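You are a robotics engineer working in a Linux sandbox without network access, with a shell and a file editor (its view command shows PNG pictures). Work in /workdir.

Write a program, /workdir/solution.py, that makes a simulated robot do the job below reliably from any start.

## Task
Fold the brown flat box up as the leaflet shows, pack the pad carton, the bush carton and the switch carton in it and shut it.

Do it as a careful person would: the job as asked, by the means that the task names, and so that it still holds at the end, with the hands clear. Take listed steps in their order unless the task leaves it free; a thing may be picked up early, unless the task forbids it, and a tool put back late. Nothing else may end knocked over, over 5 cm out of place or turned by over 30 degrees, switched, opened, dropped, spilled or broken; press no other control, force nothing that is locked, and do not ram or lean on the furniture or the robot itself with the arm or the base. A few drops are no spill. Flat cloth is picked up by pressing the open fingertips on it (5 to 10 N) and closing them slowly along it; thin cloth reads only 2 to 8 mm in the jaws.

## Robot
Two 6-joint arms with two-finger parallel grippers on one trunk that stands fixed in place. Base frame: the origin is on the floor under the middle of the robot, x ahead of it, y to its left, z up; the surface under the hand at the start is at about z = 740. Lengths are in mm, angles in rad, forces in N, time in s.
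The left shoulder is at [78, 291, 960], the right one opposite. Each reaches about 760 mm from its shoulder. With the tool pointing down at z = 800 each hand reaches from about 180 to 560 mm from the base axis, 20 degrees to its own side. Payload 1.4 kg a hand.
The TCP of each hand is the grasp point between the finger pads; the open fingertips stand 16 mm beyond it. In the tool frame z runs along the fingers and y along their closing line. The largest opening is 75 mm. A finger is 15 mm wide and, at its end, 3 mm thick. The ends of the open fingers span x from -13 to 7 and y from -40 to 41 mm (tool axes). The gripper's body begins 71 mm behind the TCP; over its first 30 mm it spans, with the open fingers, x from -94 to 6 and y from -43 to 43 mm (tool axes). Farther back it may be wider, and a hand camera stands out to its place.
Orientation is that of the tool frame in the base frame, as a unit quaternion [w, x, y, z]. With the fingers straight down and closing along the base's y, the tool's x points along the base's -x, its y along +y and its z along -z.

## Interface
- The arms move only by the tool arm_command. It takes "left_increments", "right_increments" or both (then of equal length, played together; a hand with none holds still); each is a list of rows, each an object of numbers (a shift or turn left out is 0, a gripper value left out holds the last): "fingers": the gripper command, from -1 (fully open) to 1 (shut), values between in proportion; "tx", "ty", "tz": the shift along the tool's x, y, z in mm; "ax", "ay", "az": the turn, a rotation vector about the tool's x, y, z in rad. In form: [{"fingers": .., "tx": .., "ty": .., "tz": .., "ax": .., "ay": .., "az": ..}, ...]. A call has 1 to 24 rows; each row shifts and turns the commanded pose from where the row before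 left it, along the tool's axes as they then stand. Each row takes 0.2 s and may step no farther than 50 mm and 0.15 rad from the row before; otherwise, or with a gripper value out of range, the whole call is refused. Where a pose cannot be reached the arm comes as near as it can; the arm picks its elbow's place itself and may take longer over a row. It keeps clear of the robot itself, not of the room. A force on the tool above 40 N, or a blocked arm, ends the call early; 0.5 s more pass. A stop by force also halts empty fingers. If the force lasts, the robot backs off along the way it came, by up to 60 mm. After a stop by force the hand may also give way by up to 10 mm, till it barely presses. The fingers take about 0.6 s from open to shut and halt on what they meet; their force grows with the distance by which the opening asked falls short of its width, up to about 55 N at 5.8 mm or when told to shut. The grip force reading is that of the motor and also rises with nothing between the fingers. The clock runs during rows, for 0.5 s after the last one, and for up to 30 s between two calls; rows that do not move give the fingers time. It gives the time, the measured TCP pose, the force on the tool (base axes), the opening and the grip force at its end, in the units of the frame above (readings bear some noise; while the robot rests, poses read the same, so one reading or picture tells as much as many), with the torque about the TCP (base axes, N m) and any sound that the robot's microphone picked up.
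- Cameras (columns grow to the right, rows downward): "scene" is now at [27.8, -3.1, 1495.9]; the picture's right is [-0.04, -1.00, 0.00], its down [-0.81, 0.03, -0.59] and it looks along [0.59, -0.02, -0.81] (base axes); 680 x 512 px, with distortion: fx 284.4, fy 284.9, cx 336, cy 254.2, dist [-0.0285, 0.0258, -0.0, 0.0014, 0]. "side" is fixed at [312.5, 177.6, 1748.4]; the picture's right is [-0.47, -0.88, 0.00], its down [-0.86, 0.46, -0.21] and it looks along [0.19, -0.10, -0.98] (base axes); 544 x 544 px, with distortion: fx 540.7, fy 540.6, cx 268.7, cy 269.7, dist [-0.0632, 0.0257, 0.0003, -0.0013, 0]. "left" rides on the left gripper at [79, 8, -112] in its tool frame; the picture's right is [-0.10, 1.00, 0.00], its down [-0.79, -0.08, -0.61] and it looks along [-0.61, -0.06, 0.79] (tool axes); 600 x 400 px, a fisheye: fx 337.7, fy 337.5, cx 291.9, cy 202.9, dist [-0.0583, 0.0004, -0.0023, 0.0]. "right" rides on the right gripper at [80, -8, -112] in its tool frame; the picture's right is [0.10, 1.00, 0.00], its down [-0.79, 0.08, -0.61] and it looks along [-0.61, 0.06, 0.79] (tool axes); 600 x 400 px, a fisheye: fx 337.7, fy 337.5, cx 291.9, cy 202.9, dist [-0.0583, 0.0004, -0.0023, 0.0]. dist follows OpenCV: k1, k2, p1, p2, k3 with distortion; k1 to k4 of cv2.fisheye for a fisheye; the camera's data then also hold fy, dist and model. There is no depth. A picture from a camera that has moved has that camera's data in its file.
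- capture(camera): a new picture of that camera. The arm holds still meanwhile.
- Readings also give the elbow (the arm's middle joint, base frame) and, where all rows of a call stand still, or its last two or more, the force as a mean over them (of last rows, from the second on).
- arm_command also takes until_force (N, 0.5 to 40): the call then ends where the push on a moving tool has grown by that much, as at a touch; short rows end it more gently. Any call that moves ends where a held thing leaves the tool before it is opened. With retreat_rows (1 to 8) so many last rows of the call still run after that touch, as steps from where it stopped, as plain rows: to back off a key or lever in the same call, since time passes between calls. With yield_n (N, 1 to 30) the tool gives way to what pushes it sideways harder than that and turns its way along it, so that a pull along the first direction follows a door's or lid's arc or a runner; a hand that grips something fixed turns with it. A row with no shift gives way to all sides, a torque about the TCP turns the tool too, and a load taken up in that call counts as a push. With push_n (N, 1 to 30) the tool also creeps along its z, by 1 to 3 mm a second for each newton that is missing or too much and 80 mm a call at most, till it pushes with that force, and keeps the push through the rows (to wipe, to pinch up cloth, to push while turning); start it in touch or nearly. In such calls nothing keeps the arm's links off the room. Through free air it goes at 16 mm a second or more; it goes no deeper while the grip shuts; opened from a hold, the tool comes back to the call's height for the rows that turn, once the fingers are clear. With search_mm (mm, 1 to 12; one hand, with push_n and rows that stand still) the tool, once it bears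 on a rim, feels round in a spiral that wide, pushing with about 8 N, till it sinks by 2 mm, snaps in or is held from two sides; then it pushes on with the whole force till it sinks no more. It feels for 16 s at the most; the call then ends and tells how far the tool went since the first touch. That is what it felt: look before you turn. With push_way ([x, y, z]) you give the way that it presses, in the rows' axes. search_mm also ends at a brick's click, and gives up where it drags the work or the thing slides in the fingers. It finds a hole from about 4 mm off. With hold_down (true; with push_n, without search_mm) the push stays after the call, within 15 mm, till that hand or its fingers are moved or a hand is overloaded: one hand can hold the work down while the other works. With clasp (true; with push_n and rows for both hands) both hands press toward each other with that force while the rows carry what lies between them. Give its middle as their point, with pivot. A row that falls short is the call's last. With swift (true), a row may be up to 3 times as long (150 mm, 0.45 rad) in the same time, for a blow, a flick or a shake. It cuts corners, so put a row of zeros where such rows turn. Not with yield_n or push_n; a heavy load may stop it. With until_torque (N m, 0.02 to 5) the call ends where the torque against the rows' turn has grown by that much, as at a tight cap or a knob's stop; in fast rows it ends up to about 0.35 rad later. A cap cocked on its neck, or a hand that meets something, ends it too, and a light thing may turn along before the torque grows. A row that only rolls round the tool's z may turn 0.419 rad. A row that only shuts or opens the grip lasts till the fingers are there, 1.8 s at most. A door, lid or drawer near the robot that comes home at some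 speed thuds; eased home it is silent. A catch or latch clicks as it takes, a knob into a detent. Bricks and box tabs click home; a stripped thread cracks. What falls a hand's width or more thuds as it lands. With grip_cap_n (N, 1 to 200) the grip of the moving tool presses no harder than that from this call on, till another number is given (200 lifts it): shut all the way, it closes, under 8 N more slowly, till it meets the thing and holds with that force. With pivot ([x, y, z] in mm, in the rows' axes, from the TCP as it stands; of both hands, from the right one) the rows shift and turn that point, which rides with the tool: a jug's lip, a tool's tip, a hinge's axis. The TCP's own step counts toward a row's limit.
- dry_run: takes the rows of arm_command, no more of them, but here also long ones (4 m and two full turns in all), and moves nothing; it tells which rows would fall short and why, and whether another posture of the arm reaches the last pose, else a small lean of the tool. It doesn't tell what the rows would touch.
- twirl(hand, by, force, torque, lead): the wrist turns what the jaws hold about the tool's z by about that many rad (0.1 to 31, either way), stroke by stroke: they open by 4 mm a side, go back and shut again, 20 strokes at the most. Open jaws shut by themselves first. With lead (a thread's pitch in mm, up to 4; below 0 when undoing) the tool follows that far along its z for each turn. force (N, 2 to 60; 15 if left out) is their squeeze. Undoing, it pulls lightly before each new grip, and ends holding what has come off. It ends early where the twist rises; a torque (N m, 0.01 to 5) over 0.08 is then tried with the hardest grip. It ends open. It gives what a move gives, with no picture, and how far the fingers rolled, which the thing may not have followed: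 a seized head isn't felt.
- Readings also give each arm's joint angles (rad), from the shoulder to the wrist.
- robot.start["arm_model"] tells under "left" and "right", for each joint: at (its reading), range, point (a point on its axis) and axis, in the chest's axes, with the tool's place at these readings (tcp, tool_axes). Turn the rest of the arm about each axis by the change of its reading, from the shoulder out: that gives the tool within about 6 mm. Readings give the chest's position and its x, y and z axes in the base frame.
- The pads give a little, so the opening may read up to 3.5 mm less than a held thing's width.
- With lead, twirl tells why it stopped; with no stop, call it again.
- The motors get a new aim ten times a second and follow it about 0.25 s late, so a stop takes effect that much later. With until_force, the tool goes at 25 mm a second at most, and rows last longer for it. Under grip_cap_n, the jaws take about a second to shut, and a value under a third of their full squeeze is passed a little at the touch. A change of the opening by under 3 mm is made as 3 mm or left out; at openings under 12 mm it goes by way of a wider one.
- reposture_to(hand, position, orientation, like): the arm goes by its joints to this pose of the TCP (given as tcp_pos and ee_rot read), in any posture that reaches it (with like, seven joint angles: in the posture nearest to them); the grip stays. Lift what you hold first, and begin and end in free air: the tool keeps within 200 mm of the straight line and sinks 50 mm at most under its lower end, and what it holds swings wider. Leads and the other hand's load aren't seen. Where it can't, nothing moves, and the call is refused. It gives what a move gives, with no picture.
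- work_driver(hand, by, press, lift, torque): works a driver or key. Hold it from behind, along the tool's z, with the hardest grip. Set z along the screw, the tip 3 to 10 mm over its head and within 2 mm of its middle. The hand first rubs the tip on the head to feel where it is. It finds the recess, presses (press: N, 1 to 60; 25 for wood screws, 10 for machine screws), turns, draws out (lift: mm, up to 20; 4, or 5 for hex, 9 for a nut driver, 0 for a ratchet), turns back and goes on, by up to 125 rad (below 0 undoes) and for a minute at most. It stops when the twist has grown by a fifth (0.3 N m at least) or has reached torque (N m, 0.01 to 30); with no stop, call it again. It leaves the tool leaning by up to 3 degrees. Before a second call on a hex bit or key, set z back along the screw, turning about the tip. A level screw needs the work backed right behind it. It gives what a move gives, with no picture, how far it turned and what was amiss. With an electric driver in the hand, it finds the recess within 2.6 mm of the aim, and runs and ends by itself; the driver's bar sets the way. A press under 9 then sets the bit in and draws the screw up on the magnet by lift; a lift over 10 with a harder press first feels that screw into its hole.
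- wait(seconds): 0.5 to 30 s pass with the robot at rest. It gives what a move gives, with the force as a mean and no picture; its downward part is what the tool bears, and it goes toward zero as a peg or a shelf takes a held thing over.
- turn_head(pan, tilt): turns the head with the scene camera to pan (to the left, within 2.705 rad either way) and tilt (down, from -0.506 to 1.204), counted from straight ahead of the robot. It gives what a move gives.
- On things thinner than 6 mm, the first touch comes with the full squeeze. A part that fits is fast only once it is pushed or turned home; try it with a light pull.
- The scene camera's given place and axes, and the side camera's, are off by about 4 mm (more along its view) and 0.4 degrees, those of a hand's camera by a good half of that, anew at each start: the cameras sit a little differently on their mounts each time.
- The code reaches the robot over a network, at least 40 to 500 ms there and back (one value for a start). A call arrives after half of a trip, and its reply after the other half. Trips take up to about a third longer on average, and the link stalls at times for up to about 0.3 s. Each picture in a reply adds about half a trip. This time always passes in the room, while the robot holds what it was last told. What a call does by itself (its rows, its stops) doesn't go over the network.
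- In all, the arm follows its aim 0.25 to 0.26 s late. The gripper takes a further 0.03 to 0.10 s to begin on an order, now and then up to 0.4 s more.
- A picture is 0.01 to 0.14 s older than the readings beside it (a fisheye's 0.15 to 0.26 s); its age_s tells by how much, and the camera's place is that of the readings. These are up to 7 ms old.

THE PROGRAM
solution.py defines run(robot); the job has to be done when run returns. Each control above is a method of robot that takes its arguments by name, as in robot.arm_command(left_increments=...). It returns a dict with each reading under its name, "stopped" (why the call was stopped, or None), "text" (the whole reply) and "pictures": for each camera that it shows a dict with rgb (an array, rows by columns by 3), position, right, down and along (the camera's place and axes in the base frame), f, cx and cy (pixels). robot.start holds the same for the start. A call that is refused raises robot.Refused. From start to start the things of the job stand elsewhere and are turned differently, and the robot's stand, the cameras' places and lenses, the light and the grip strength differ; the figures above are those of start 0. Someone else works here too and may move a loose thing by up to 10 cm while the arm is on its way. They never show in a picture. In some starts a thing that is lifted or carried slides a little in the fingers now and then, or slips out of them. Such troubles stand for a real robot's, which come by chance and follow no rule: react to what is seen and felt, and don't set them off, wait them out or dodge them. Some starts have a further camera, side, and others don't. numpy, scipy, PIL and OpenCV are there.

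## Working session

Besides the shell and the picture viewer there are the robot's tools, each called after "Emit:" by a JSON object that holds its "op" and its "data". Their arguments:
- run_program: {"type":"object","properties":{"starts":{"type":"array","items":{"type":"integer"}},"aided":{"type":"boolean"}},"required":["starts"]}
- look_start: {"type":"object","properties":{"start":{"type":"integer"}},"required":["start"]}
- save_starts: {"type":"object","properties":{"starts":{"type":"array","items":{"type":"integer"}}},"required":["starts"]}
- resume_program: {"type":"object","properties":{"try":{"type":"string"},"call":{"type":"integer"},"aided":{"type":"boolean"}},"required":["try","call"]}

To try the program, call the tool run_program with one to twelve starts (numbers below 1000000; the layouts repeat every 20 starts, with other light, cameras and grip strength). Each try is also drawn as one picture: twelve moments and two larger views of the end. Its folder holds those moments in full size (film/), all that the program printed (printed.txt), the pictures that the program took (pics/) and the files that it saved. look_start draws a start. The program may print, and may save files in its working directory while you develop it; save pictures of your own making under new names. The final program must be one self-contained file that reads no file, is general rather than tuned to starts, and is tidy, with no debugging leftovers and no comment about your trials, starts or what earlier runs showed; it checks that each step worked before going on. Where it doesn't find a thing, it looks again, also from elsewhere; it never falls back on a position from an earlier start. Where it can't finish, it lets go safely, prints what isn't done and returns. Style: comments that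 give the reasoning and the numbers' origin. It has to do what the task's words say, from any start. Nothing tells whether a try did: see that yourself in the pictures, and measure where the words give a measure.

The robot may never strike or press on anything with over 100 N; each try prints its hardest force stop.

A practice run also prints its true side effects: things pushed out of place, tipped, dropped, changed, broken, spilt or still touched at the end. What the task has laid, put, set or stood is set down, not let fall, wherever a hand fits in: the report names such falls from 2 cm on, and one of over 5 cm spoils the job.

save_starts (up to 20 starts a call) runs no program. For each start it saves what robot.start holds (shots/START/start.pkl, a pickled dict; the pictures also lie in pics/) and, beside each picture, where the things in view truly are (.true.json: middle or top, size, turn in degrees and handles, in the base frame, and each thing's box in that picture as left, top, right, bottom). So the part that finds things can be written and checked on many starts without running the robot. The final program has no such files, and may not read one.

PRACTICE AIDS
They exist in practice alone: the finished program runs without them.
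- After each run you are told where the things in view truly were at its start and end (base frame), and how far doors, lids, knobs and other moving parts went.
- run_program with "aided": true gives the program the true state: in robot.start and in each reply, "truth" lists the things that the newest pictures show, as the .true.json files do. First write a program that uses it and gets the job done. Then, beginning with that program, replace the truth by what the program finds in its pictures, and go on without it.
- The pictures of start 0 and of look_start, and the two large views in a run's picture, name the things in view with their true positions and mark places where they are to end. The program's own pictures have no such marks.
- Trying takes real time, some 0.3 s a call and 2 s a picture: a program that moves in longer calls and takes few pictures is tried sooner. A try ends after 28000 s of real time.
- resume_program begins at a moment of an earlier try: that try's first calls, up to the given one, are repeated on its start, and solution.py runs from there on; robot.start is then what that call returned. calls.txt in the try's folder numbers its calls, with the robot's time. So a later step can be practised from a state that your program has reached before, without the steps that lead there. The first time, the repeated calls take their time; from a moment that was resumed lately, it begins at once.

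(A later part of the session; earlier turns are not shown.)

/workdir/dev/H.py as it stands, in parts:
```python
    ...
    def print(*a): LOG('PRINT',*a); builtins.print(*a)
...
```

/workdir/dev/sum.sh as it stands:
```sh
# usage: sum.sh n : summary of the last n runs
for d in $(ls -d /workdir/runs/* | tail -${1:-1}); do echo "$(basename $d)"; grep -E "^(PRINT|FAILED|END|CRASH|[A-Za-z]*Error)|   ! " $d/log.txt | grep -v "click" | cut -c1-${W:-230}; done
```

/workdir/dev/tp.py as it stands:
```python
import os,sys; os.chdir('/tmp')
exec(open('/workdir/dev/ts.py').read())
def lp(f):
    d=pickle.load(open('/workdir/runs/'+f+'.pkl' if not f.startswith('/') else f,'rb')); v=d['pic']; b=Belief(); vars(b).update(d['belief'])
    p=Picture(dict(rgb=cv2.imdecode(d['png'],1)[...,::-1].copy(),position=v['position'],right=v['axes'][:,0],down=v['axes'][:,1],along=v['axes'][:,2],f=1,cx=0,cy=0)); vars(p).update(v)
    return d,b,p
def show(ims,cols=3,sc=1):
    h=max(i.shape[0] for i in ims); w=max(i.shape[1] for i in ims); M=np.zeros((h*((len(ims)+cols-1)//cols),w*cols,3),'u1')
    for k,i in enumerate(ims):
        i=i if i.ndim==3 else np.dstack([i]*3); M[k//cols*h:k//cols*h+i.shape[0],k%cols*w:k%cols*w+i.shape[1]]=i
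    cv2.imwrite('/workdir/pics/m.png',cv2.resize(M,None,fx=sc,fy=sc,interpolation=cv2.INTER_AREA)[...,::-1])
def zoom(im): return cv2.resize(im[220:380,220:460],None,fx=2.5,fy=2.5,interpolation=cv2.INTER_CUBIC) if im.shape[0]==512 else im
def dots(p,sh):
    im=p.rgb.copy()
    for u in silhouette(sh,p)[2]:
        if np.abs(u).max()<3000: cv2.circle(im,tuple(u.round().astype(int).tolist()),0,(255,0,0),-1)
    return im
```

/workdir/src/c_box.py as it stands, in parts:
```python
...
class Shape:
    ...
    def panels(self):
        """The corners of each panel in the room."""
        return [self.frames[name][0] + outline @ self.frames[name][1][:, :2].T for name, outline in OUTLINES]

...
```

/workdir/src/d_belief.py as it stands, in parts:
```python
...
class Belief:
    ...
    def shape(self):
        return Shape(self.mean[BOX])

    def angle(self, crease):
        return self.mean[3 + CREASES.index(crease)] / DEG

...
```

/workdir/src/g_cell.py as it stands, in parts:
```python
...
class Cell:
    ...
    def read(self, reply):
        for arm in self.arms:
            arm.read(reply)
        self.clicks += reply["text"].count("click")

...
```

Emit:
{"op": "run_program", "data": {"starts": [0,8,11,13,5,2], "aided": true}}

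```text
start 0: the program ran to its end; ended at 729 s after 381 calls; force stops 0; side effects: none; picture: runs/102_start0/film.png
truly, at the start (base frame, mm): brown flat box middle [474.0, 96.0, 741.0], turned 164.0 degrees; pad carton middle [552.0, 339.0, 748.0], turned -108.0 degrees; brown flat box inside top [473.0, 95.0, 743.0], turned 164.0 degrees; bush carton middle [488.0, -307.0, 750.0], turned 61.0 degrees; switch carton middle [596.0, -232.0, 751.0], turned -68.0 degrees; brown flat box right lid wing middle [309.0, -57.0, 741.0], turned to 0.0 degrees (shut 90.0, open 0.0); brown flat box lid flap middle [398.0, -170.0, 741.0], turned to 0.0 degrees (shut 90.0, open 0.0); brown flat box lid middle [422.0, -86.0, 741.0], turned to -0.0 degrees (shut 90.0, open 0.0); brown flat box right side middle [351.0, 131.0, 741.0], turned to 0.0 degrees (shut 90.0, open 0.0); brown flat box right front ear middle [378.0, 225.0, 741.0], turned to -0.0 degrees (shut 90.0, open 0.0); brown flat box right back ear middle [325.0, 38.0, 741.0], turned to 0.0 degrees (shut 90.0, open 0.0); brown flat box back wall middle [447.0, 3.0, 741.0], turned to -0.0 degrees (shut 90.0, open 0.0); brown flat box left lid wing middle [533.0, -121.0, 741.0], turned to 0.0 degrees (shut 90.0, open 0.0); brown flat box front wall middle [500.0, 190.0, 741.0], turned to -0.0 degrees (shut 90.0, open 0.0); brown flat box wall top middle [508.0, 218.0, 741.0], turned to -0.0 degrees (shut 90.0, open 0.0); brown flat box inner wall middle [516.0, 245.0, 741.0], turned to -0.0 degrees (shut 90.0, open 0.0)
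truly, at the end (base frame, mm): brown flat box middle [371.0, 3.0, 742.0], turned 180.0 degrees; pad carton middle [552.0, 339.0, 748.0], turned -108.0 degrees; brown flat box inside top [371.0, 1.0, 743.0], turned 180.0 degrees; bush carton middle [493.0, -375.0, 750.0], turned 59.0 degrees; switch carton middle [396.0, -391.0, 751.0], turned -98.0 degrees; brown flat box lid flap middle [371.0, -274.0, 742.0], turned to 0.2 degrees (shut 90.0, open 0.0); brown flat box right lid wing middle [255.0, -189.0, 742.0], turned to 0.1 degrees (shut 90.0, open 0.0); brown flat box lid middle [371.0, -186.0, 741.0], turned to 0.0 degrees (shut 90.0, open 0.0); brown flat box inner wall middle [372.0, 157.0, 742.0], turned to 0.1 degrees (shut 90.0, open 0.0); brown flat box wall top middle [372.0, 129.0, 742.0], turned to -0.1 degrees (shut 90.0, open 0.0); brown flat box left lid wing middle [487.0, -190.0, 742.0], turned to 0.2 degrees (shut 90.0, open 0.0); brown flat box right back ear middle [252.0, -87.0, 768.0], turned to -40.6 degrees (shut 90.0, open 0.0); brown flat box front wall middle [372.0, 100.0, 742.0], turned to -0.2 degrees (shut 90.0, open 0.0); brown flat box right front ear middle [300.0, 70.0, 766.0], turned to 92.3 degrees (shut 90.0, open 0.0); brown flat box back wall middle [371.0, -94.0, 742.0], turned to 0.1 degrees (shut 90.0, open 0.0); brown flat box left front ear middle [491.0, 93.0, 768.0], turned to -40.8 degrees (shut 90.0, open 0.0)
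truly, parts that move: brown flat box right lid wing turns from 90 (shut) to 0 (open) degrees: 0 at the start, 0 to 0.2 on the way, 0.1 at the end; brown flat box lid flap turns from 90 (shut) to 0 (open) degrees: 0 at the start, -0.1 to 0.2 on the way, 0.2 at the end; brown flat box lid turns from 90 (shut) to 0 (open) degrees: -0 at the start, -0.2 to 0.1 on the way, 0 at the end; brown flat box right side turns from 90 (shut) to 0 (open) degrees: 0 at the start, 0 to 159 on the way, 91.7 at the end; brown flat box right front ear turns from 90 (shut) to 0 (open) degrees: -0 at the start, -72.5 to 166.7 on the way, 92.3 at the end; brown flat box right back ear turns from 90 (shut) to 0 (open) degrees: 0 at the start, -72.5 to 0.1 on the way, -40.6 at the end; brown flat box back wall turns from 90 (shut) to 0 (open) degrees: -0 at the start, -0.1 to 0.6 on the way, 0.1 at the end; brown flat box left lid wing turns from 90 (shut) to 0 (open) degrees: 0 at the start, 0 to 0.2 on the way, 0.2 at the end
fold up the near side: out of reach
fold up the near side: ('side', 1) stands at -5 degrees
fold up the near side: out of reach
fold up the near side: ('side', 1) stands at -1 degrees
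fold up the near side: out of reach
fold up the near side: ('side', 1) stands at 7 degrees
fold in the front ears: the box is not where it was
fold in the front ears: ('ear', 1, -1) stands at -56 degrees
fold in the front ears: the left hand shut on nothing
fold in the front ears: ('ear', 1, -1) stands at -56 degrees
fold in the front ears: the box is not where it was
fold in the front ears: ('ear', 1, -1) stands at -56 degrees
fold in the front ears: the box is not where it was
fold in the front ears: ('ear', 1, -1) stands at -56 degrees

start 8: the program ran to its end; ended at 931 s after 456 calls; force stops 0; side effects: none; picture: runs/102_start8/film.png
truly, at the start (base frame, mm): brown flat box middle [375.0, -43.0, 741.0], turned 166.0 degrees; pad carton middle [607.0, 274.0, 748.0], turned -127.0 degrees; brown flat box inside top [374.0, -45.0, 743.0], turned 166.0 degrees; bush carton middle [419.0, -402.0, 750.0], turned -11.0 degrees; switch carton middle [446.0, -513.0, 751.0], turned 72.0 degrees; brown flat box right front ear middle [275.0, 82.0, 741.0], turned to -0.0 degrees (shut 90.0, open 0.0); brown flat box right side middle [251.0, -13.0, 741.0], turned to 0.0 degrees (shut 90.0, open 0.0); brown flat box lid middle [330.0, -227.0, 741.0], turned to -0.0 degrees (shut 90.0, open 0.0); brown flat box lid flap middle [309.0, -312.0, 741.0], turned to 0.0 degrees (shut 90.0, open 0.0); brown flat box front wall middle [398.0, 51.0, 741.0], turned to -0.0 degrees (shut 90.0, open 0.0); brown flat box wall top middle [405.0, 79.0, 741.0], turned to -0.0 degrees (shut 90.0, open 0.0); brown flat box right lid wing middle [216.0, -202.0, 741.0], turned to 0.0 degrees (shut 90.0, open 0.0); brown flat box inner wall middle [411.0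, 107.0, 741.0], turned to -0.0 degrees (shut 90.0, open 0.0); brown flat box right back ear middle [228.0, -107.0, 741.0], turned to 0.0 degrees (shut 90.0, open 0.0); brown flat box back wall middle [352.0, -138.0, 741.0], turned to -0.0 degrees (shut 90.0, open 0.0); brown flat box left lid wing middle [442.0, -258.0, 741.0], turned to 0.0 degrees (shut 90.0, open 0.0)
truly, at the end (base frame, mm): brown flat box middle [371.0, 1.0, 741.0], turned -179.0 degrees; pad carton middle [367.0, 7.0, 751.0], turned 91.0 degrees; brown flat box inside top [371.0, -1.0, 743.0], turned -179.0 degrees; bush carton middle [425.0, 7.0, 753.0], turned 92.0 degrees; switch carton middle [310.0, 3.0, 754.0], turned -88.0 degrees; brown flat box wall top middle [370.0, 69.0, 793.0], turned to 83.7 degrees (shut 90.0, open 0.0); brown flat box right front ear middle [298.0, 68.0, 766.0], turned to 89.6 degrees (shut 90.0, open 0.0); brown flat box right back ear middle [300.0, -69.0, 766.0], turned to 89.9 degrees (shut 90.0, open 0.0); brown flat box front wall middle [370.0, 72.0, 767.0], turned to 89.5 degrees (shut 90.0, open 0.0); brown flat box back wall middle [372.0, -72.0, 767.0], turned to 87.6 degrees (shut 90.0, open 0.0); brown flat box inner wall middle [370.0, 65.0, 768.0], turned to 95.5 degrees (shut 90.0, open 0.0); brown flat box lid flap middle [370.0, 61.0, 769.0], turned to 86.4 degrees (shut 90.0, open 0.0); brown flat box left front ear middle [441.0, 70.0, 766.0], turned to 89.6 degrees (shut 90.0, open 0.0); brown flat box left back ear middle [444.0, -66.0, 766.0], turned to 90.0 degrees (shut 90.0, open 0.0)
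truly, parts that move: brown flat box right front ear turns from 90 (shut) to 0 (open) degrees: -0 at the start, -34 to 165.7 on the way, 89.6 at the end; brown flat box right side turns from 90 (shut) to 0 (open) degrees: 0 at the start, 0 to 148.2 on the way, 91.2 at the end; brown flat box lid turns from 90 (shut) to 0 (open) degrees: -0 at the start, -1.2 to 93.3 on the way, 93.3 at the end; brown flat box lid flap turns from 90 (shut) to 0 (open) degrees: 0 at the start, -20.6 to 123.8 on the way, 86.4 at the end; brown flat box front wall turns from 90 (shut) to 0 (open) degrees: -0 at the start, -8.8 to 90.8 on the way, 89.5 at the end; brown flat box wall top turns from 90 (shut) to 0 (open) degrees: -0 at the start, -0.3 to 98.7 on the way, 83.7 at the end; brown flat box right lid wing turns from 90 (shut) to 0 (open) degrees: 0 at the start, -0.9 to 157 on the way, 93.2 at the end; brown flat box inner wall turns from 90 (shut) to 0 (open) degrees: -0 at the start, -0 to 110.5 on the way, 95.5 at the end
roll the front wall over: out of reach

start 11: the program ran to its end; ended at 981 s after 483 calls; force stops 0; side effects: none; picture: runs/102_start11/film.png
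truly, at the start (base frame, mm): brown flat box middle [356.0, 7.0, 741.0], turned 39.0 degrees; pad carton middle [311.0, 376.0, 748.0], turned 164.0 degrees; brown flat box inside top [355.0, 8.0, 743.0], turned 39.0 degrees; bush carton middle [397.0, -226.0, 750.0], turned -14.0 degrees; switch carton middle [510.0, -332.0, 751.0], turned 177.0 degrees; brown flat box left front ear middle [320.0, -149.0, 741.0], turned to -0.0 degrees (shut 90.0, open 0.0); brown flat box inner wall middle [454.0, -113.0, 741.0], turned to -0.0 degrees (shut 90.0, open 0.0); brown flat box back wall middle [295.0, 82.0, 741.0], turned to -0.0 degrees (shut 90.0, open 0.0); brown flat box wall top middle [436.0, -91.0, 741.0], turned to -0.0 degrees (shut 90.0, open 0.0); brown flat box front wall middle [418.0, -68.0, 741.0], turned to -0.0 degrees (shut 90.0, open 0.0); brown flat box left side middle [258.0, -74.0, 741.0], turned to 0.0 degrees (shut 90.0, open 0.0); brown flat box lid middle [236.0, 153.0, 741.0], turned to -0.0 degrees (shut 90.0, open 0.0); brown flat box right back ear middle [393.0, 162.0, 741.0], turned to 0.0 degrees (shut 90.0, open 0.0); brown flat box right lid wing middle [324.0, 229.0, 741.0], turned to 0.0 degrees (shut 90.0, open 0.0); brown flat box right side middle [455.0, 87.0, 741.0], turned to 0.0 degrees (shut 90.0, open 0.0); brown flat box left back ear middle [197.0, 1.0, 741.0], turned to 0.0 degrees (shut 90.0, open 0.0)
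truly, at the end (base frame, mm): brown flat box middle [371.0, 2.0, 741.0], turned 0.0 degrees; pad carton middle [371.0, -3.0, 751.0], turned 90.0 degrees; brown flat box inside top [371.0, 3.0, 743.0], turned 0.0 degrees; switch carton middle [311.0, 4.0, 754.0], turned -90.0 degrees; brown flat box wall top middle [371.0, -67.0, 793.0], turned to 84.8 degrees (shut 90.0, open 0.0); brown flat box left front ear middle [299.0, -67.0, 767.0], turned to 89.6 degrees (shut 90.0, open 0.0); brown flat box left back ear middle [299.0, 70.0, 767.0], turned to 89.7 degrees (shut 90.0, open 0.0); brown flat box back wall middle [371.0, 74.0, 767.0], turned to 87.6 degrees (shut 90.0, open 0.0); brown flat box front wall middle [371.0, -70.0, 767.0], turned to 89.5 degrees (shut 90.0, open 0.0); brown flat box inner wall middle [371.0, -63.0, 768.0], turned to 94.3 degrees (shut 90.0, open 0.0); brown flat box lid flap middle [371.0, -59.0, 769.0], turned to 86.4 degrees (shut 90.0, open 0.0); brown flat box right front ear middle [443.0, -67.0, 766.0], turned to 89.6 degrees (shut 90.0, open 0.0); brown flat box right back ear middle [444.0, 70.0, 766.0], turned to 89.5 degrees (shut 90.0, open 0.0)
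truly, parts that move: brown flat box left front ear turns from 90 (shut) to 0 (open) degrees: -0 at the start, -64.7 to 163.9 on the way, 89.6 at the end; brown flat box inner wall turns from 90 (shut) to 0 (open) degrees: -0 at the start, -0 to 110.6 on the way, 94.3 at the end; brown flat box back wall turns from 90 (shut) to 0 (open) degrees: -0 at the start, -10.7 to 90.5 on the way, 87.6 at the end; brown flat box wall top turns from 90 (shut) to 0 (open) degrees: -0 at the start, -0.2 to 98.6 on the way, 84.8 at the end; brown flat box front wall turns from 90 (shut) to 0 (open) degrees: -0 at the start, -4.6 to 90.7 on the way, 89.5 at the end; brown flat box left side turns from 90 (shut) to 0 (open) degrees: 0 at the start, 0 to 156.6 on the way, 90.6 at the end; brown flat box lid turns from 90 (shut) to 0 (open) degrees: -0 at the start, -1.1 to 93.4 on the way, 93.4 at the end; brown flat box right back ear turns from 90 (shut) to 0 (open) degrees: 0 at the start, -74.6 to 150.7 on the way, 89.5 at the end

start 13: the program ran to its end; ended at 1048 s after 546 calls; force stops 0; side effects: none; picture: runs/102_start13/film.png
truly, at the start (base frame, mm): brown flat box middle [374.0, 34.0, 741.0], turned 172.0 degrees; pad carton middle [377.0, 341.0, 748.0], turned -11.0 degrees; brown flat box inside top [374.0, 32.0, 743.0], turned 172.0 degrees; bush carton middle [601.0, -307.0, 750.0], turned 54.0 degrees; switch carton middle [410.0, -372.0, 751.0], turned -56.0 degrees; brown flat box lid flap middle [335.0, -240.0, 741.0], turned to 0.0 degrees (shut 90.0, open 0.0); brown flat box lid middle [348.0, -153.0, 741.0], turned to -0.0 degrees (shut 90.0, open 0.0); brown flat box right side middle [248.0, 52.0, 741.0], turned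 to 0.0 degrees (shut 90.0, open 0.0); brown flat box right lid wing middle [232.0, -140.0, 741.0], turned to 0.0 degrees (shut 90.0, open 0.0); brown flat box right front ear middle [262.0, 148.0, 741.0], turned to -0.0 degrees (shut 90.0, open 0.0); brown flat box left lid wing middle [462.0, -173.0, 741.0], turned to 0.0 degrees (shut 90.0, open 0.0); brown flat box right back ear middle [235.0, -44.0, 741.0], turned to 0.0 degrees (shut 90.0, open 0.0); brown flat box back wall middle [360.0, -62.0, 741.0], turned to -0.0 degrees (shut 90.0, open 0.0); brown flat box front wall middle [388.0, 130.0, 741.0], turned to -0.0 degrees (shut 90.0, open 0.0); brown flat box wall top middle [392.0, 159.0, 741.0], turned to -0.0 degrees (shut 90.0, open 0.0); brown flat box inner wall middle [396.0, 187.0, 741.0], turned to -0.0 degrees (shut 90.0, open 0.0)
truly, at the end (base frame, mm): brown flat box middle [372.0, -3.0, 741.0], turned 180.0 degrees; pad carton middle [370.0, -10.0, 751.0], turned -91.0 degrees; brown flat box inside top [372.0, -4.0, 743.0], turned 180.0 degrees; bush carton middle [428.0, 3.0, 753.0], turned 87.0 degrees; switch carton middle [310.0, -3.0, 754.0], turned 90.0 degrees; brown flat box wall top middle [372.0, 66.0, 793.0], turned to 82.8 degrees (shut 90.0, open 0.0); brown flat box right back ear middle [298.0, -70.0, 767.0], turned to 90.5 degrees (shut 90.0, open 0.0); brown flat box right front ear middle [299.0, 66.0, 767.0], turned to 89.6 degrees (shut 90.0, open 0.0); brown flat box back wall middle [371.0, -75.0, 767.0], turned to 87.6 degrees (shut 90.0, open 0.0); brown flat box front wall middle [372.0, 69.0, 767.0], turned to 89.5 degrees (shut 90.0, open 0.0); brown flat box inner wall middle [372.0, 62.0, 768.0], turned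 to 96.4 degrees (shut 90.0, open 0.0); brown flat box lid flap middle [372.0, 58.0, 770.0], turned to 86.7 degrees (shut 90.0, open 0.0); brown flat box left front ear middle [444.0, 66.0, 767.0], turned to 89.6 degrees (shut 90.0, open 0.0); brown flat box left back ear middle [444.0, -71.0, 767.0], turned to 90.4 degrees (shut 90.0, open 0.0)
truly, parts that move: brown flat box lid flap turns from 90 (shut) to 0 (open) degrees: 0 at the start, -19.9 to 124.1 on the way, 86.7 at the end; brown flat box lid turns from 90 (shut) to 0 (open) degrees: -0 at the start, -2.6 to 93 on the way, 93 at the end; brown flat box right side turns from 90 (shut) to 0 (open) degrees: 0 at the start, 0 to 147.8 on the way, 89.6 at the end; brown flat box right lid wing turns from 90 (shut) to 0 (open) degrees: 0 at the start, -1.5 to 157.3 on the way, 93.3 at the end; brown flat box right front ear turns from 90 (shut) to 0 (open) degrees: -0 at the start, -32.5 to 166.5 on the way, 89.6 at the end; brown flat box left lid wing turns from 90 (shut) to 0 (open) degrees: 0 at the start, -1.4 to 158.8 on the way, 93.1 at the end; brown flat box right back ear turns from 90 (shut) to 0 (open) degrees: 0 at the start, -32.4 to 161 on the way, 90.5 at the end; brown flat box back wall turns from 90 (shut) to 0 (open) degrees: -0 at the start, -2.7 to 90.5 on the way, 87.6 at the end
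fold up the far side: stopped in row 1 (left hand): the arm was blocked (hand on something outside); the commanded pose is now the measured one
roll the front wall over: the tabs have not clicked home
roll the front wall over: out of reach
pack the pad carton: the pad carton slipped out of the fingers
pack the pad carton: the pad carton does not lie in its place

start 5: the program ran to its end; ended at 1322 s after 524 calls; force stops 0; side effects: none; picture: runs/102_start5/film.png
truly, at the start (base frame, mm): brown flat box middle [336.0, -81.0, 741.0], turned 167.0 degrees; pad carton middle [535.0, 195.0, 748.0], turned -36.0 degrees; brown flat box inside top [336.0, -83.0, 743.0], turned 167.0 degrees; bush carton middle [541.0, -308.0, 750.0], turned -63.0 degrees; switch carton middle [542.0, -86.0, 751.0], turned -76.0 degrees; brown flat box right front ear middle [234.0, 43.0, 741.0], turned to -0.0 degrees (shut 90.0, open 0.0); brown flat box back wall middle [314.0, -176.0, 741.0], turned to -0.0 degrees (shut 90.0, open 0.0); brown flat box lid middle [294.0, -265.0, 741.0], turned to -0.0 degrees (shut 90.0, open 0.0); brown flat box wall top middle [365.0, 42.0, 741.0], turned to -0.0 degrees (shut 90.0, open 0.0); brown flat box front wall middle [358.0, 14.0, 741.0], turned to -0.0 degrees (shut 90.0, open 0.0); brown flat box inner wall middle [371.0, 70.0, 741.0], turned to -0.0 degrees (shut 90.0, open 0.0); brown flat box left back ear middle [438.0, -204.0, 741.0], turned to 0.0 degrees (shut 90.0, open 0.0); brown flat box left lid wing middle [406.0, -294.0, 741.0], turned to 0.0 degrees (shut 90.0, open 0.0); brown flat box right side middle [212.0, -52.0, 741.0], turned to 0.0 degrees (shut 90.0, open 0.0); brown flat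 box lid flap middle [274.0, -351.0, 741.0], turned to 0.0 degrees (shut 90.0, open 0.0); brown flat box right lid wing middle [180.0, -242.0, 741.0], turned to 0.0 degrees (shut 90.0, open 0.0)
truly, at the end (base frame, mm): brown flat box middle [400.0, 318.0, 741.0], turned 159.0 degrees; pad carton middle [393.0, 311.0, 751.0], turned -113.0 degrees; brown flat box inside top [400.0, 316.0, 743.0], turned 159.0 degrees; bush carton middle [446.0, 286.0, 753.0], turned 70.0 degrees; switch carton middle [295.0, -14.0, 751.0], turned 91.0 degrees; brown flat box right front ear middle [358.0, 408.0, 766.0], turned to 89.6 degrees (shut 90.0, open 0.0); brown flat box right side middle [306.0, 354.0, 767.0], turned to 91.3 degrees (shut 90.0, open 0.0); brown flat box wall top middle [425.0, 382.0, 793.0], turned to 83.7 degrees (shut 90.0, open 0.0); brown flat box inner wall middle [424.0, 378.0, 768.0], turned to 95.5 degrees (shut 90.0, open 0.0); brown flat box front wall middle [426.0, 385.0, 767.0], turned to 89.5 degrees (shut 90.0, open 0.0); brown flat box right back ear middle [309.0, 282.0, 766.0], turned to 93.7 degrees (shut 90.0, open 0.0); brown flat box left front ear middle [492.0, 356.0, 766.0], turned to 89.6 degrees (shut 90.0, open 0.0); brown flat box back wall middle [365.0, 227.0, 743.0], turned to 3.8 degrees (shut 90.0, open 0.0); brown flat box right lid wing middle [245.0, 182.0, 785.0], turned to 93.1 degrees (shut 90.0, open 0.0); brown flat box left side middle [495.0, 281.0, 767.0], turned to 91.1 degrees (shut 90.0, open 0.0); brown flat box left back ear middle [443.0, 228.0, 766.0], turned to 89.4 degrees (shut 90.0, open 0.0)
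truly, parts that move: brown flat box right front ear turns from 90 (shut) to 0 (open) degrees: -0 at the start, -70.1 to 165.9 on the way, 89.6 at the end; brown flat box back wall turns from 90 (shut) to 0 (open) degrees: -0 at the start, -7.7 to 89 on the way, 3.8 at the end; brown flat box lid turns from 90 (shut) to 0 (open) degrees: -0 at the start, -2.4 to 62.8 on the way, 14.3 at the end; brown flat box wall top turns from 90 (shut) to 0 (open) degrees: -0 at the start, -0.2 to 99 on the way, 83.7 at the end; brown flat box front wall turns from 90 (shut) to 0 (open) degrees: -0 at the start, -6 to 90.6 on the way, 89.5 at the end; brown flat box inner wall turns from 90 (shut) to 0 (open) degrees: -0 at the start, -0 to 110.7 on the way, 95.5 at the end; brown flat box left back ear turns from 90 (shut) to 0 (open) degrees: 0 at the start, -76 to 154.2 on the way, 89.4 at the end; brown flat box left lid wing turns from 90 (shut) to 0 (open) degrees: 0 at the start, 0 to 160.8 on the way, 92.4 at the end
roll the front wall over: out of reach
pack the switch carton: the switch carton does not lie in its place
pack the switch carton: the switch carton is out of reach
pack the switch carton: the switch carton does not lie in its place
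pack the switch carton: the switch carton is out of reach
pack the switch carton: the switch carton does not lie in its place
pack the switch carton: the switch carton is out of reach
pack the switch carton: the switch carton does not lie in its place

start 2: the program ran to its end; ended at 1096 s after 492 calls; force stops 0; side effects: none; picture: runs/102_start2/film.png
truly, at the start (base frame, mm): brown flat box middle [313.0, 218.0, 741.0], turned 166.0 degrees; pad carton middle [426.0, 457.0, 748.0], turned -38.0 degrees; brown flat box inside top [313.0, 217.0, 743.0], turned 166.0 degrees; bush carton middle [225.0, -283.0, 750.0], turned -134.0 degrees; switch carton middle [516.0, 20.0, 751.0], turned 22.0 degrees; brown flat box front wall middle [336.0, 313.0, 741.0], turned to -0.0 degrees (shut 90.0, open 0.0); brown flat box wall top middle [343.0, 341.0, 741.0], turned to -0.0 degrees (shut 90.0, open 0.0); brown flat box inner wall middle [350.0, 368.0, 741.0], turned to -0.0 degrees (shut 90.0, open 0.0); brown flat box left front ear middle [460.0, 283.0, 741.0], turned to -0.0 degrees (shut 90.0, open 0.0); brown flat box lid flap middle [248.0, -51.0, 741.0], turned to 0.0 degrees (shut 90.0, open 0.0); brown flat box lid middle [269.0, 34.0, 741.0], turned to 0.0 degrees (shut 90.0, open 0.0); brown flat box left side middle [437.0, 188.0, 741.0], turned to 0.0 degrees (shut 90.0, open 0.0); brown flat box right front ear middle [213.0, 343.0, 741.0], turned to -0.0 degrees (shut 90.0, open 0.0); brown flat box left lid wing middle [381.0, 4.0, 741.0], turned to 0.0 degrees (shut 90.0, open 0.0); brown flat box right side middle [190.0, 248.0, 741.0], turned to 0.0 degrees (shut 90.0, open 0.0); brown flat box back wall middle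 [290.0, 124.0, 741.0], turned to -0.0 degrees (shut 90.0, open 0.0)
truly, at the end (base frame, mm): brown flat box middle [371.0, -8.0, 741.0], turned 179.0 degrees; brown flat box inside top [371.0, -10.0, 743.0], turned 179.0 degrees; bush carton middle [426.0, -19.0, 753.0], turned 89.0 degrees; switch carton middle [312.0, -14.0, 754.0], turned -91.0 degrees; brown flat box right back ear middle [297.0, -75.0, 767.0], turned to 89.9 degrees (shut 90.0, open 0.0); brown flat box back wall middle [369.0, -81.0, 767.0], turned to 87.6 degrees (shut 90.0, open 0.0); brown flat box wall top middle [372.0, 60.0, 793.0], turned to 84.0 degrees (shut 90.0, open 0.0); brown flat box right front ear middle [300.0, 61.0, 767.0], turned to 89.6 degrees (shut 90.0, open 0.0); brown flat box front wall middle [372.0, 64.0, 767.0], turned to 89.5 degrees (shut 90.0, open 0.0); brown flat box inner wall middle [371.0, 56.0, 768.0], turned to 95.2 degrees (shut 90.0, open 0.0); brown flat box lid flap middle [371.0, 52.0, 769.0], turned to 86.3 degrees (shut 90.0, open 0.0); brown flat box left back ear middle [442.0, -78.0, 766.0], turned to 90.0 degrees (shut 90.0, open 0.0); brown flat box left front ear middle [443.0, 59.0, 766.0], turned to 89.6 degrees (shut 90.0, open 0.0)
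truly, parts that move: brown flat box front wall turns from 90 (shut) to 0 (open) degrees: -0 at the start, -6.8 to 90.7 on the way, 89.5 at the end; brown flat box wall top turns from 90 (shut) to 0 (open) degrees: -0 at the start, -0.3 to 98.6 on the way, 84 at the end; brown flat box inner wall turns from 90 (shut) to 0 (open) degrees: -0 at the start, -0 to 110.1 on the way, 95.2 at the end; brown flat box left front ear turns from 90 (shut) to 0 (open) degrees: -0 at the start, -76.1 to 159.3 on the way, 89.6 at the end; brown flat box lid flap turns from 90 (shut) to 0 (open) degrees: 0 at the start, -19.6 to 124.1 on the way, 86.3 at the end; brown flat box lid turns from 90 (shut) to 0 (open) degrees: 0 at the start, -1.6 to 93.5 on the way, 93.5 at the end; brown flat box left side turns from 90 (shut) to 0 (open) degrees: 0 at the start, 0 to 160.2 on the way, 91.3 at the end; brown flat box right front ear turns from 90 (shut) to 0 (open) degrees: -0 at the start, -46.8 to 164.9 on the way, 89.6 at the end
make room: the left arm cannot reach [517.  20. 744.]
roll the front wall over: out of reach
```

```bash
cd /workdir; sh dev/sum.sh 6
```

```text
102_start0
   ! 146 left hand out of reach, approached as far as the arm can: row 1 (row 1: the arm would meet the other arm; short by 5.0 mm and 0.0 rad)
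PRINT fold up the near side: out of reach
   ! 149 left hand out of reach, approached as far as the arm can: row 7 (row 7: the arm would meet the other arm; short by 25.0 mm and 0.0 rad)
PRINT fold up the near side: ('side', 1) stands at -5 degrees
   ! 179 left hand out of reach, approached as far as the arm can: row 1 (row 1: the arm would meet the other arm; short by 12.0 mm and 0.035 rad)
PRINT fold up the near side: out of reach
   ! 182 left hand out of reach, approached as far as the arm can: row 7 (row 7: the arm would meet the other arm; short by 23.0 mm and 0.0 rad)
PRINT fold up the near side: ('side', 1) stands at -1 degrees
   ! 213 left hand out of reach, approached as far as the arm can: row 1 (row 1: the arm would meet the other arm; short by 11.0 mm and 0.035 rad)
PRINT fold up the near side: out of reach
   ! 216 left hand out of reach, approached as far as the arm can: row 7 (row 7: the arm would meet the other arm; short by 22.0 mm and 0.0 rad)
PRINT fold up the near side: ('side', 1) stands at 7 degrees
PRINT fold in the front ears: the box is not where it was
PRINT fold in the front ears: ('ear', 1, -1) stands at -56 degrees
PRINT fold in the front ears: the left hand shut on nothing
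PRINT fold in the front ears: ('ear', 1, -1) stands at -56 degrees
PRINT fold in the front ears: the box is not where it was
PRINT fold in the front ears: ('ear', 1, -1) stands at -56 degrees
PRINT fold in the front ears: the box is not where it was
PRINT fold in the front ears: ('ear', 1, -1) stands at -56 degrees
FAILED fold in the front ears
END #381 box [371, 3, 742] 180.0 t0 e++=-41 e+-=92 e--=-41  pad[552, 339, 748, -108, 0] bush[493, -375, 750, 59, 0] switch[396, -391, 751, -98, 0] t 729.0 real 939
102_start11
END #483 box [371, 2, 741] 0.0 t0 front=90 top=85 inner=94 back=88 flap=86 e++=90 e+-=90 e-+=90 e--=90  pad[371, -3, 751, 90, 0] bush[431, 3, 753, 91, 0] switch[311, 4, 754, -90, 0] t 979.5 real 1527
102_start13
   ! 89 stopped in row 1 (left hand): the arm was blocked (hand on something outside); the commanded pose is now the measured one
PRINT fold up the far side: stopped in row 1 (left hand): the arm was blocked (hand on something outside); the commanded pose is now the measured one
   ! 352 left hand out of reach, approached as far as the arm can: row 17 (row 17: the arm would meet the other arm; short by 22.0 mm and 0.0 rad)
PRINT roll the front wall over: out of reach
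PRINT pack the pad carton: the pad carton slipped out of the fingers
PRINT pack the pad carton: the pad carton does not lie in its place
END #546 box [372, -3, 741] 180.0 t0 front=90 top=83 inner=96 back=88 flap=87 e++=90 e+-=90 e-+=90 e--=90  pad[370, -10, 751, -91, 0] bush[428, 3, 753, 87, 0] switch[310, -3, 754, 90, 0] t 1046.3 real 1591
102_start2
PRINT make room: the left arm cannot reach [517.  20. 744.]
   ! 315 left hand out of reach, approached as far as the arm can: row 17 (row 17: the arm would meet the other arm; short by 16.0 mm and 0.0 rad)
PRINT roll the front wall over: out of reach
END #492 box [371, -8, 741] 179.0 t0 front=90 top=84 inner=95 back=88 flap=86 e++=90 e+-=90 e-+=90 e--=90  pad[368, -12, 751, -92, 0] bush[426, -19, 753, 89, 0] switch[312, -14, 754, -91, 0] t 1093.3 real 1524
102_start5
   ! 309 left hand out of reach, approached as far as the arm can: row 17 (row 17: the arm would meet the other arm; short by 19.0 mm and 0.0 rad)
PRINT roll the front wall over: out of reach
PRINT pack the switch carton: the switch carton does not lie in its place
PRINT pack the switch carton: the switch carton is out of reach
PRINT pack the switch carton: the switch carton does not lie in its place
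PRINT pack the switch carton: the switch carton is out of reach
PRINT pack the switch carton: the switch carton does not lie in its place
PRINT pack the switch carton: the switch carton is out of reach
PRINT pack the switch carton: the switch carton does not lie in its place
FAILED pack the switch carton
END #524 box [400, 318, 741] 159.0 t0 front=90 top=84 inner=96 back=4 s+=91 s-=91 w+=93 e++=94 e+-=90 e-+=89 e--=90  pad[393, 311, 751, -113, 0] bush[446, 286, 753, 70, 0] switch[295, -14, 751, 91, 0] t 1321.1 real 1734
102_start8
   ! 276 left hand out of reach, approached as far as the arm can: row 18 (row 18: the arm would meet the other arm; short by 27.0 mm and 0.0 rad)
PRINT roll the front wall over: out of reach
END #456 box [371, 1, 741] -179.0 t0 front=90 top=84 inner=96 back=88 flap=86 e++=90 e+-=90 e-+=90 e--=90  pad[367, 7, 751, 91, 0] bush[425, 7, 753, 92, 0] switch[310, 3, 754, -88, 0] t 928.8 real 1398
```

```bash
cd /workdir/runs; grep -n -B3 -A12 "fold_front" 102_start11/log.txt | grep -E "top=|leave|press|fold_front" | cut -c1-170 | tail -12; echo; sed -n '/== 13/,/PRINT/p' 102_start5/log.txt | cut -c1-220
```

```text
== 13 pack the bush carton call 421 t 1076.3 real 1467
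locate:10 f e[1,1,-2] o64 F[2,1,-1] b e[0,3,5] o75 F[0,-1,-1] #422 
   fit p423 188 dbox [ 0.  -1.8] 0.0 w+:111/93 w-:96/92
   find bush [ 1.5 -2.5] -1
carry_carton:52 b e[2,4,7] o75 F[-1,0,2] #424 
   fit p425 0 dbox [ 0.  -1.8] 0.0 w+:111/93 w-:96/92 e-+:85/89
   find bush [-0.2  2.8] 1
carry_carton:64 b e[2,5,5] o62 F[-1,1,0] #426 
carry_carton:65 b e[3,5,2] o31 F[-1,0,2] #427  bush[499, -371, 750, -58, 0]
carry_carton:66 b e[1,4,-3] o31 F[4,3,-1] #429  bush[427, -6, 803, 91, 1]
carry_carton:70 b e[3,7,2] o31 F[1,1,4] #430  bush[425, -10, 754, 91, 1]
carry_carton:71 b e[3,3,-4] o42 F[-3,-2,0] #431 
locate:10 f e[0,0,-1] o64 F[1,1,0] b e[1,3,4] o42 F[3,-1,-1] #432 
   fit p433 197 dbox [-0.6 -1.6] 0.3 lid:27/24 w+:111/93 w-:96/92
   find bush [ 4.5 -2.5] -1
== 14 pack the switch carton call 433 t 1109.3 real 1509
locate:10 f e[0,0,-1] o64 F[1,0,0] b e[1,3,4] o42 F[1,-1,-1] #434 
   fit p435 196 dbox [-0.9 -1.5] 0.3 lid:27/24 w+:111/93 w-:96/92
   find switch [ 1.5 -2.5] 0
carry_carton:52 b e[2,5,3] o75 F[0,0,1] #436 
   fit p437 0 dbox [-0.9 -1.5] 0.3 lid:27/24 w+:111/93 w-:96/92 e-+:85/89
   find switch [-0.2  1.2] 0
carry_carton:64 b e[2,7,5] o60 F[-1,1,0] #438 
carry_carton:65 b e[2,5,2] o30 F[0,1,1] #439  switch[416, -443, 751, -77, 0]
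carry_carton:66 b e[3,9,1] o29 F[0,0,1] #441 box [388, 261, 742] 157.0 t1 back=4 flap=84 pad[380, 254, 752, -114, 1] bush[431, 227, 754, 69, 1] switch[309, -15, 792, 91, 9]
carry_carton:70 b e[4,8,13] o29 F[0,1,10] #442 box [394, 288, 741] 158.0 t0 back=-0 lid=10 flap=85 pad[387, 281, 751, -113, 0] bush[438, 254, 753, 70, 0] switch[309, -16, 751, 90, 0]
carry_carton:71 b e[4,6,-7] o40 F[0,2,-3] #443 box [395, 293, 741] 160.0 t0 lid=15 flap=73 pad[388, 286, 751, -112, 0] bush[440, 260, 753, 71, 0]
locate:10 f e[-1,0,-1] o64 F[1,0,-1] b e[3,2,5] o40 F[2,-3,-2] #444 back=6
   fit p445 0 dbox [ -24.9 -292.5] 20.3 back:17/6 w+:111/93 e-+:85/89
   fit p445 212 dbox [-3.2 -3.7] -0.7 back:13/6 w+:111/93 e-+:85/89
   find switch [ 0.5 -0.5] 2
PRINT pack the switch carton: the switch carton does not lie in its place
```

```bash
cd /workdir/runs; for d in 102_*; do echo $d $(grep "^==" $d/log.txt | awk '{for(i=1;i<=NF;i++) if($i=="t") printf "%d ", $(i+1)}'); done; sed -n '/== 4/,/PRINT/p' 102_start13/log.txt | cut -c1-170 | tail -32
```

```text
102_start0 0 5 36 67 119 216 497
102_start11 0 5 36 65 85 193 293 399 501 609 670 784 844 869 894 918
102_start13 0 5 35 65 67 171 269 368 453 643 703 817 877 933 959 986
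102_start2 0 6 38 73 142 266 371 484 579 682 748 869 935 961 999 1025
102_start5 0 7 46 83 167 286 408 529 651 769 843 974 1047 1076 1109
102_start8 0 5 37 66 69 168 267 371 455 545 606 722 784 811 837 867
press:96 b e[0,3,2] o49 F[5,2,23] #60 box [346, 31, 741] 179.0 t0 
lift:143 f e[-2,0,1] o50 F[0,-2,1] #61 
lift:148 f e[-2,0,-1] o50 F[-5,-1,-2] #62 
lift:148 f e[-2,0,-2] o50 F[-5,-1,-3] #63 
lift:148 f e[-2,0,-1] o50 F[-4,-1,-2] #64 s-=3
lift:156 f e[-1,0,1] o50 F[1,0,1] #65 s-=1
flick:170 f e[-2,0,1] o49 F[2,-2,7] #66 
lift:143 f e[-3,2,2] o50 F[-10,0,4] #67 
lift:148 f e[-3,0,-4] o50 F[-10,-1,-1] #68 s-=5
lift:148 f e[-3,-1,-3] o50 F[-9,-2,-3] #69 
lift:148 f e[-3,-1,0] o50 F[-11,1,-3] #70 s-=10
lift:148 f e[-3,-1,-2] o50 F[-14,0,-3] #71 box [345, 31, 741] 179.0 t0 s-=20
lift:148 f e[-3,-2,0] o50 F[-12,-1,1] #72 box [345, 32, 741] 179.0 t0 s-=38
lift:156 f e[-3,0,0] o50 F[4,-1,0] #73 s-=14
fold_side:88 f e[-2,0,1] o50 F[3,-1,0] #74 
overfold_side:46 f e[0,-1,-1] o50 F[-1,-1,0] #75 
overfold_side:49 f e[-1,-1,-4] o50 F[-6,1,-2] #76 s-=26
overfold_side:49 f e[-5,-2,-4] o50 F[-8,0,-1] #77 s-=40
overfold_side:49 f e[-4,-3,1] o50 F[-8,-1,-1] #78 s-=62
overfold_side:49 f e[3,-3,2] o50 F[-4,-1,2] #79 s-=92
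overfold_side:56 f e[8,4,-2] o50 F[-5,1,1] #80 s-=119
overfold_side:56 f e[6,4,-4] o50 F[-6,2,1] #81 s-=135
overfold_side:56 f e[-2,4,2] o50 F[-5,1,4] #82 e-+=-2 e--=-2
overfold_side:60 f e[-1,4,1] o50 F[-5,1,8] #83 s-=138 e-+=-6 e--=-6
overfold_side:60 f e[-1,5,1] o50 F[-6,2,8] #84 s-=140 e-+=-11 e--=-11
overfold_side:60 f e[-1,5,0] o50 F[-6,0,9] #85 s-=142 e-+=-16 e--=-16
overfold_side:60 f e[1,5,-1] o50 F[-7,1,8] #86 e-+=-19 e--=-19
overfold_side:60 f e[0,5,-1] o50 F[-8,1,12] #87 s-=146 e-+=-25 e--=-25
overfold_side:60 f e[0,5,-1] o50 F[-8,1,14] #88 s-=148 e-+=-32 e--=-32
   ! 89 stopped in row 1 (left hand): the arm was blocked (hand on something outside); the commanded pose is now the measured one
overfold_side:60 f e[-11,10,-1] o50 F[0,-1,1] #91 box [345, 31, 741] 179.0 t0 s-=136 e-+=-25 e--=-25
PRINT fold up the far side: stopped in row 1 (left hand): the arm was blocked (hand on something outside); the commanded pose is now the measured one
```

```bash
cd /workdir; cat > /tmp/t1.py <<'E'
exec(open('/workdir/dev/tp.py').read())
ims=[]
for n in ('p435','p437','p445'):
    d,b,p=lp('102_start5/'+n); print({str(k):(round(b.angle(k)),d['angles'].get(k)) for k in LID_PARTS}, max(c[:,2].max() for c in b.shape().panels()))
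    ims.append(zoom(dots(p,b.shape())))
show(ims,3,0.7)
E
python3 /tmp/t1.py; grep -n -E " b e\[" runs/102_start5/log.txt | awk 'NR%7==0' | sed -E 's/^([0-9]+):([a-z_]+).* b (e\[[^]]*\]).*#([0-9]+).*/\4 \2 \3/' | tr '\n' ';'; sed -n '/== 8/,/== 9/p' runs/102_start11/log.txt | tail -12 | cut -c1-150; sed -n 436,442p runs/102_start5/calls.txt | cut -c1-200
```

```text
{'back': (17, 19.0), 'lid': (27, 24.3), 'flap': (69, 68.5), "('wing', 1)": (111, 93.1), "('wing', -1)": (96, 92.4)} 887.293834296469
{'back': (17, 19.0), 'lid': (27, 24.3), 'flap': (68, 68.5), "('wing', 1)": (111, 93.1), "('wing', -1)": (96, 92.4)} 887.3193784335081
{'back': (17, 5.8), 'lid': (27, 15.4), 'flap': (68, 73.1), "('wing', 1)": (111, 93.1), "('wing', -1)": (96, 92.4)} 887.3193784335081
35 calibrate e[0,2,-1];57 carry_carton e[-3,-1,1];65 carry_carton e[-4,-2,2];74 drag e[1,0,-2];88 press e[1,-1,2];130 drag e[14,3,2];176 sights e[0,0,-2];188 __init__ e[0,-1,1];218 drag e[-2,-2,2];231 roll_over e[5,4,-2];242 roll_over e[20,11,2];257 drag e[28,4,2];269 press e[-1,-4,2];327 take_flap e[5,3,-5];338 leave_flap e[3,3,5];360 roll_over e[0,-2,2];373 fold_wings e[-1,4,4];396 fold_flap e[1,2,-2];420 locate e[0,3,5];431 carry_carton e[3,3,-4];442 carry_carton e[4,8,13];455 carry_carton e[1,8,-2];463 locate e[0,6,4];476 set_aside e[2,3,6];486 set_aside e[0,5,3];497 locate e[1,2,4];509 carry_carton e[1,6,-8];520 back_off e[2,3,4];   ! 307 heard: click, click
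roll_front:162 f e[-1,6,3] o11 F[2,-1,5] #307 top=80 inner=101
roll_front:162 f e[-1,5,-2] o9 F[-1,-2,5] #308 top=82 inner=99
roll_front:163 f e[0,4,-2] o9 F[-4,-1,-3] #309 
roll_front:164 f e[-2,1,-4] o30 F[0,0,-1] #310 
leave:99 b e[0,1,-1] o0 F[1,-2,-1] #311 box [372, 5, 741] 0.0 t0 
__init__:90 f e[0,-1,-1] o0 F[0,0,1] #312 
press:96 f e[0,-1,0] o0 F[0,-1,27] #313 box [372, 5, 742] 0.0 t0 
leave:99 f e[0,-1,-1] o0 F[2,1,-1] #315 
check_front:199 b e[-1,3,-2] o0 F[-1,-1,-2] f e[0,0,1] o0 F[-3,1,-2] #316 
   fit p317 192 dbox [-0.5 -4.7] -0.2 top:85/82 e-+:86/89
== 9 fold up the back call 317 t 609.7 real 913
436 1122.5 s arm_command
437 1129.0 s arm_command
438 1133.2 s arm_command
439 1135.4 s arm_command
440 1138.7 s arm_command
441 1144.0 s arm_command
442 1144.4 s capture
```

View /workdir/pics/m.png

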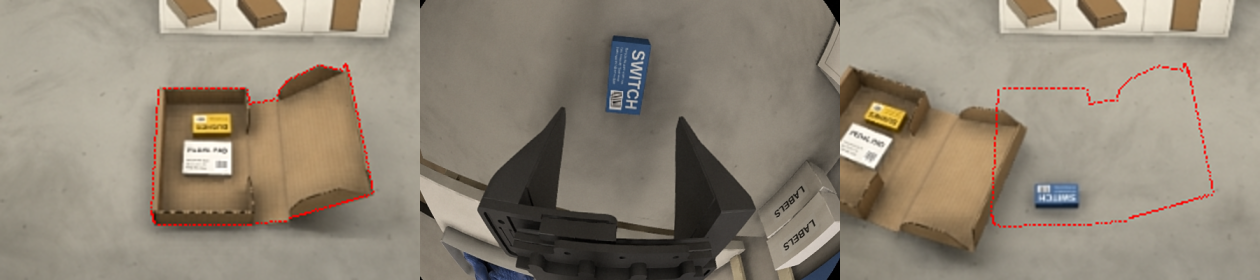

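```bash
cd /workdir/runs; sed -n 305,322p 102_start5/calls.txt | cut -c1-100 | tr '\n' ';'; echo; grep -n -A14 "! 309" 102_start5/log.txt | cut -c1-150; sed -n '/== 12/,/== 13/p' 102_start13/log.txt | cut -c1-150 | grep -v -E "^(back_off|locate)"; grep -A3 -B8 "cannot reach" 102_start2/log.txt | cut -c1-150
```

```text
305 746.4 s arm_command;306 749.7 s arm_command;307 754.1 s arm_command;308 755.3 s reposture_to;309 758.4 s arm_command;310 761.2 s arm_command;311 766.2 s arm_command;312 767.4 s arm_command;313 767.9 s capture;314 769.5 s arm_command;315 769.9 s capture;316 773.3 s arm_command;317 773.7 s capture;318 776.1 s arm_command;319 779.6 s arm_command;320 781.6 s arm_command;321 783.6 s arm_command;322 784.0 s capture;
322:   ! 309 left hand out of reach, approached as far as the arm can: row 17 (row 17: the arm would meet the other arm; short by 19.0 mm and 0.0 rad)
323-__init__:90 f e[1,-2,68] o0 F[0,0,0] #311 
324-PRINT roll the front wall over: out of reach
325-back_off:110 f e[0,-1,-3] o20 F[0,-1,-2] #312 
326-back_off:110 b e[5,3,-1] o20 F[1,1,-1] #313 
327-back_off:112 f e[3,0,1] o20 F[3,2,-1] b e[0,3,4] o20 F[2,-1,-1] #314 
328-check_front:199 f e[2,-1,1] o20 F[2,1,0] b e[0,3,4] o20 F[2,-1,-2] #315 
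329-   fit p316 221 dbox [-0.1 -1.5] 0.5 top:85/82
330-check_front:199 f e[2,-1,1] o20 F[2,0,0] b e[0,4,4] o20 F[1,-1,-1] #317 
331-   fit p318 213 dbox [-0.4 -2.2] 0.4 top:85/82
332-== 9 fold up the back call 318 t 769.5 real 993
333-__init__:210 f e[3,0,1] o40 F[5,-4,-1] #319 
334-   fit p320 70 dbox [-3.6 -3.8] 0.6 top:85/82
335-__init__:212 f e[1,0,2] o40 F[1,-1,1] #321 
336-__init__:213 f e[2,0,-1] o9 F[1,-1,1] #322 box [369, 4, 742] -177.0 t0 
== 12 pack the pad carton call 454 t 877.8 real 1362
   fit p456 188 dbox [1.1 3.7] 1.0 flap:73/67 w+:87/93 w-:96/93
   find pad [-1.5  3.5] 1
carry_carton:52 f e[-1,5,0] o75 F[1,1,1] #457 
   fit p458 75 dbox [-1.1  1.2] 1.0 flap:73/67 w+:87/93 w-:97/93
   find pad [-5.2  0.8] 1
carry_carton:64 f e[-1,6,-1] o75 F[1,0,1] #459 
carry_carton:65 f e[-1,7,-1] o54 F[0,0,3] #460  pad[376, 336, 748, -11, 0]
carry_carton:66 f e[3,0,-1] o0 F[0,-1,1] #464 
carry_carton:66 f e[3,0,-1] o0 F[0,-1,1] #464 
PRINT pack the pad carton: the pad carton slipped out of the fingers
   fit p469 186 dbox [0.4 2.1] 0.9 flap:73/67 w+:87/93 w-:97/93
   find pad [-1.5  1.5] 0
PRINT pack the pad carton: the pad carton does not lie in its place
   fit p474 193 dbox [0.7 2.5] 0.9 flap:73/67 w+:87/93 w-:97/93
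   find pad [-1.5  2.5] 0
carry_carton:52 f e[-1,0,2] o75 F[0,0,1] #475 
   fit p476 78 dbox [-1.5  0.8] 0.9 flap:73/67 w+:87/93 w-:97/93
   find pad [-3.2 -0.2] 0
carry_carton:64 f e[0,1,1] o75 F[1,-2,1] #477 
carry_carton:65 f e[1,1,-1] o54 F[-1,-1,3] #478 
carry_carton:66 f e[-1,2,0] o54 F[1,0,0] #479  pad[371, -14, 807, -91, 0]
carry_carton:70 f e[1,1,0] o54 F[-1,2,3] #480  pad[369, -12, 752, -91, 0]
carry_carton:71 f e[-1,-2,-2] o64 F[3,-3,-2] #481 
   fit p483 181 dbox [-0.2  1.9] 0.9 flap:73/67 w+:87/93 w-:97/93
   find pad [0.5 0.5] 1
== 13 pack the bush carton call 483 t 933.1 real 1423
carry_carton:71 b e[1,-1,0] o42 F[0,1,-3] #51 
set_aside:100 b e[0,0,-2] o42 F[-1,0,0] #52 
set_aside:87 f e[1,1,0] o75 F[0,1,0] b e[1,-1,-3] o42 F[1,-3,-1] #53 
   fit p54 205 dbox [-0.4  2.1] 0.5
carry_carton:52 f e[-4,0,3] o75 F[8,-2,0] #55 
   fit p56 41 dbox [1.3 1.3] 0.5
   find switch [0.8 0.2] 0
carry_carton:64 f e[-3,-2,63] o75 F[8,-2,0] #56 
PRINT make room: the left arm cannot reach [517.  20. 744.]
back_off:110 f e[0,-1,-6] o75 F[-7,2,2] #57 
back_off:110 b e[0,-1,0] o62 F[0,2,0] #58 
back_off:112 f e[1,-1,0] o75 F[0,1,0] b e[1,0,-1] o62 F[2,0,-1] #59 
```

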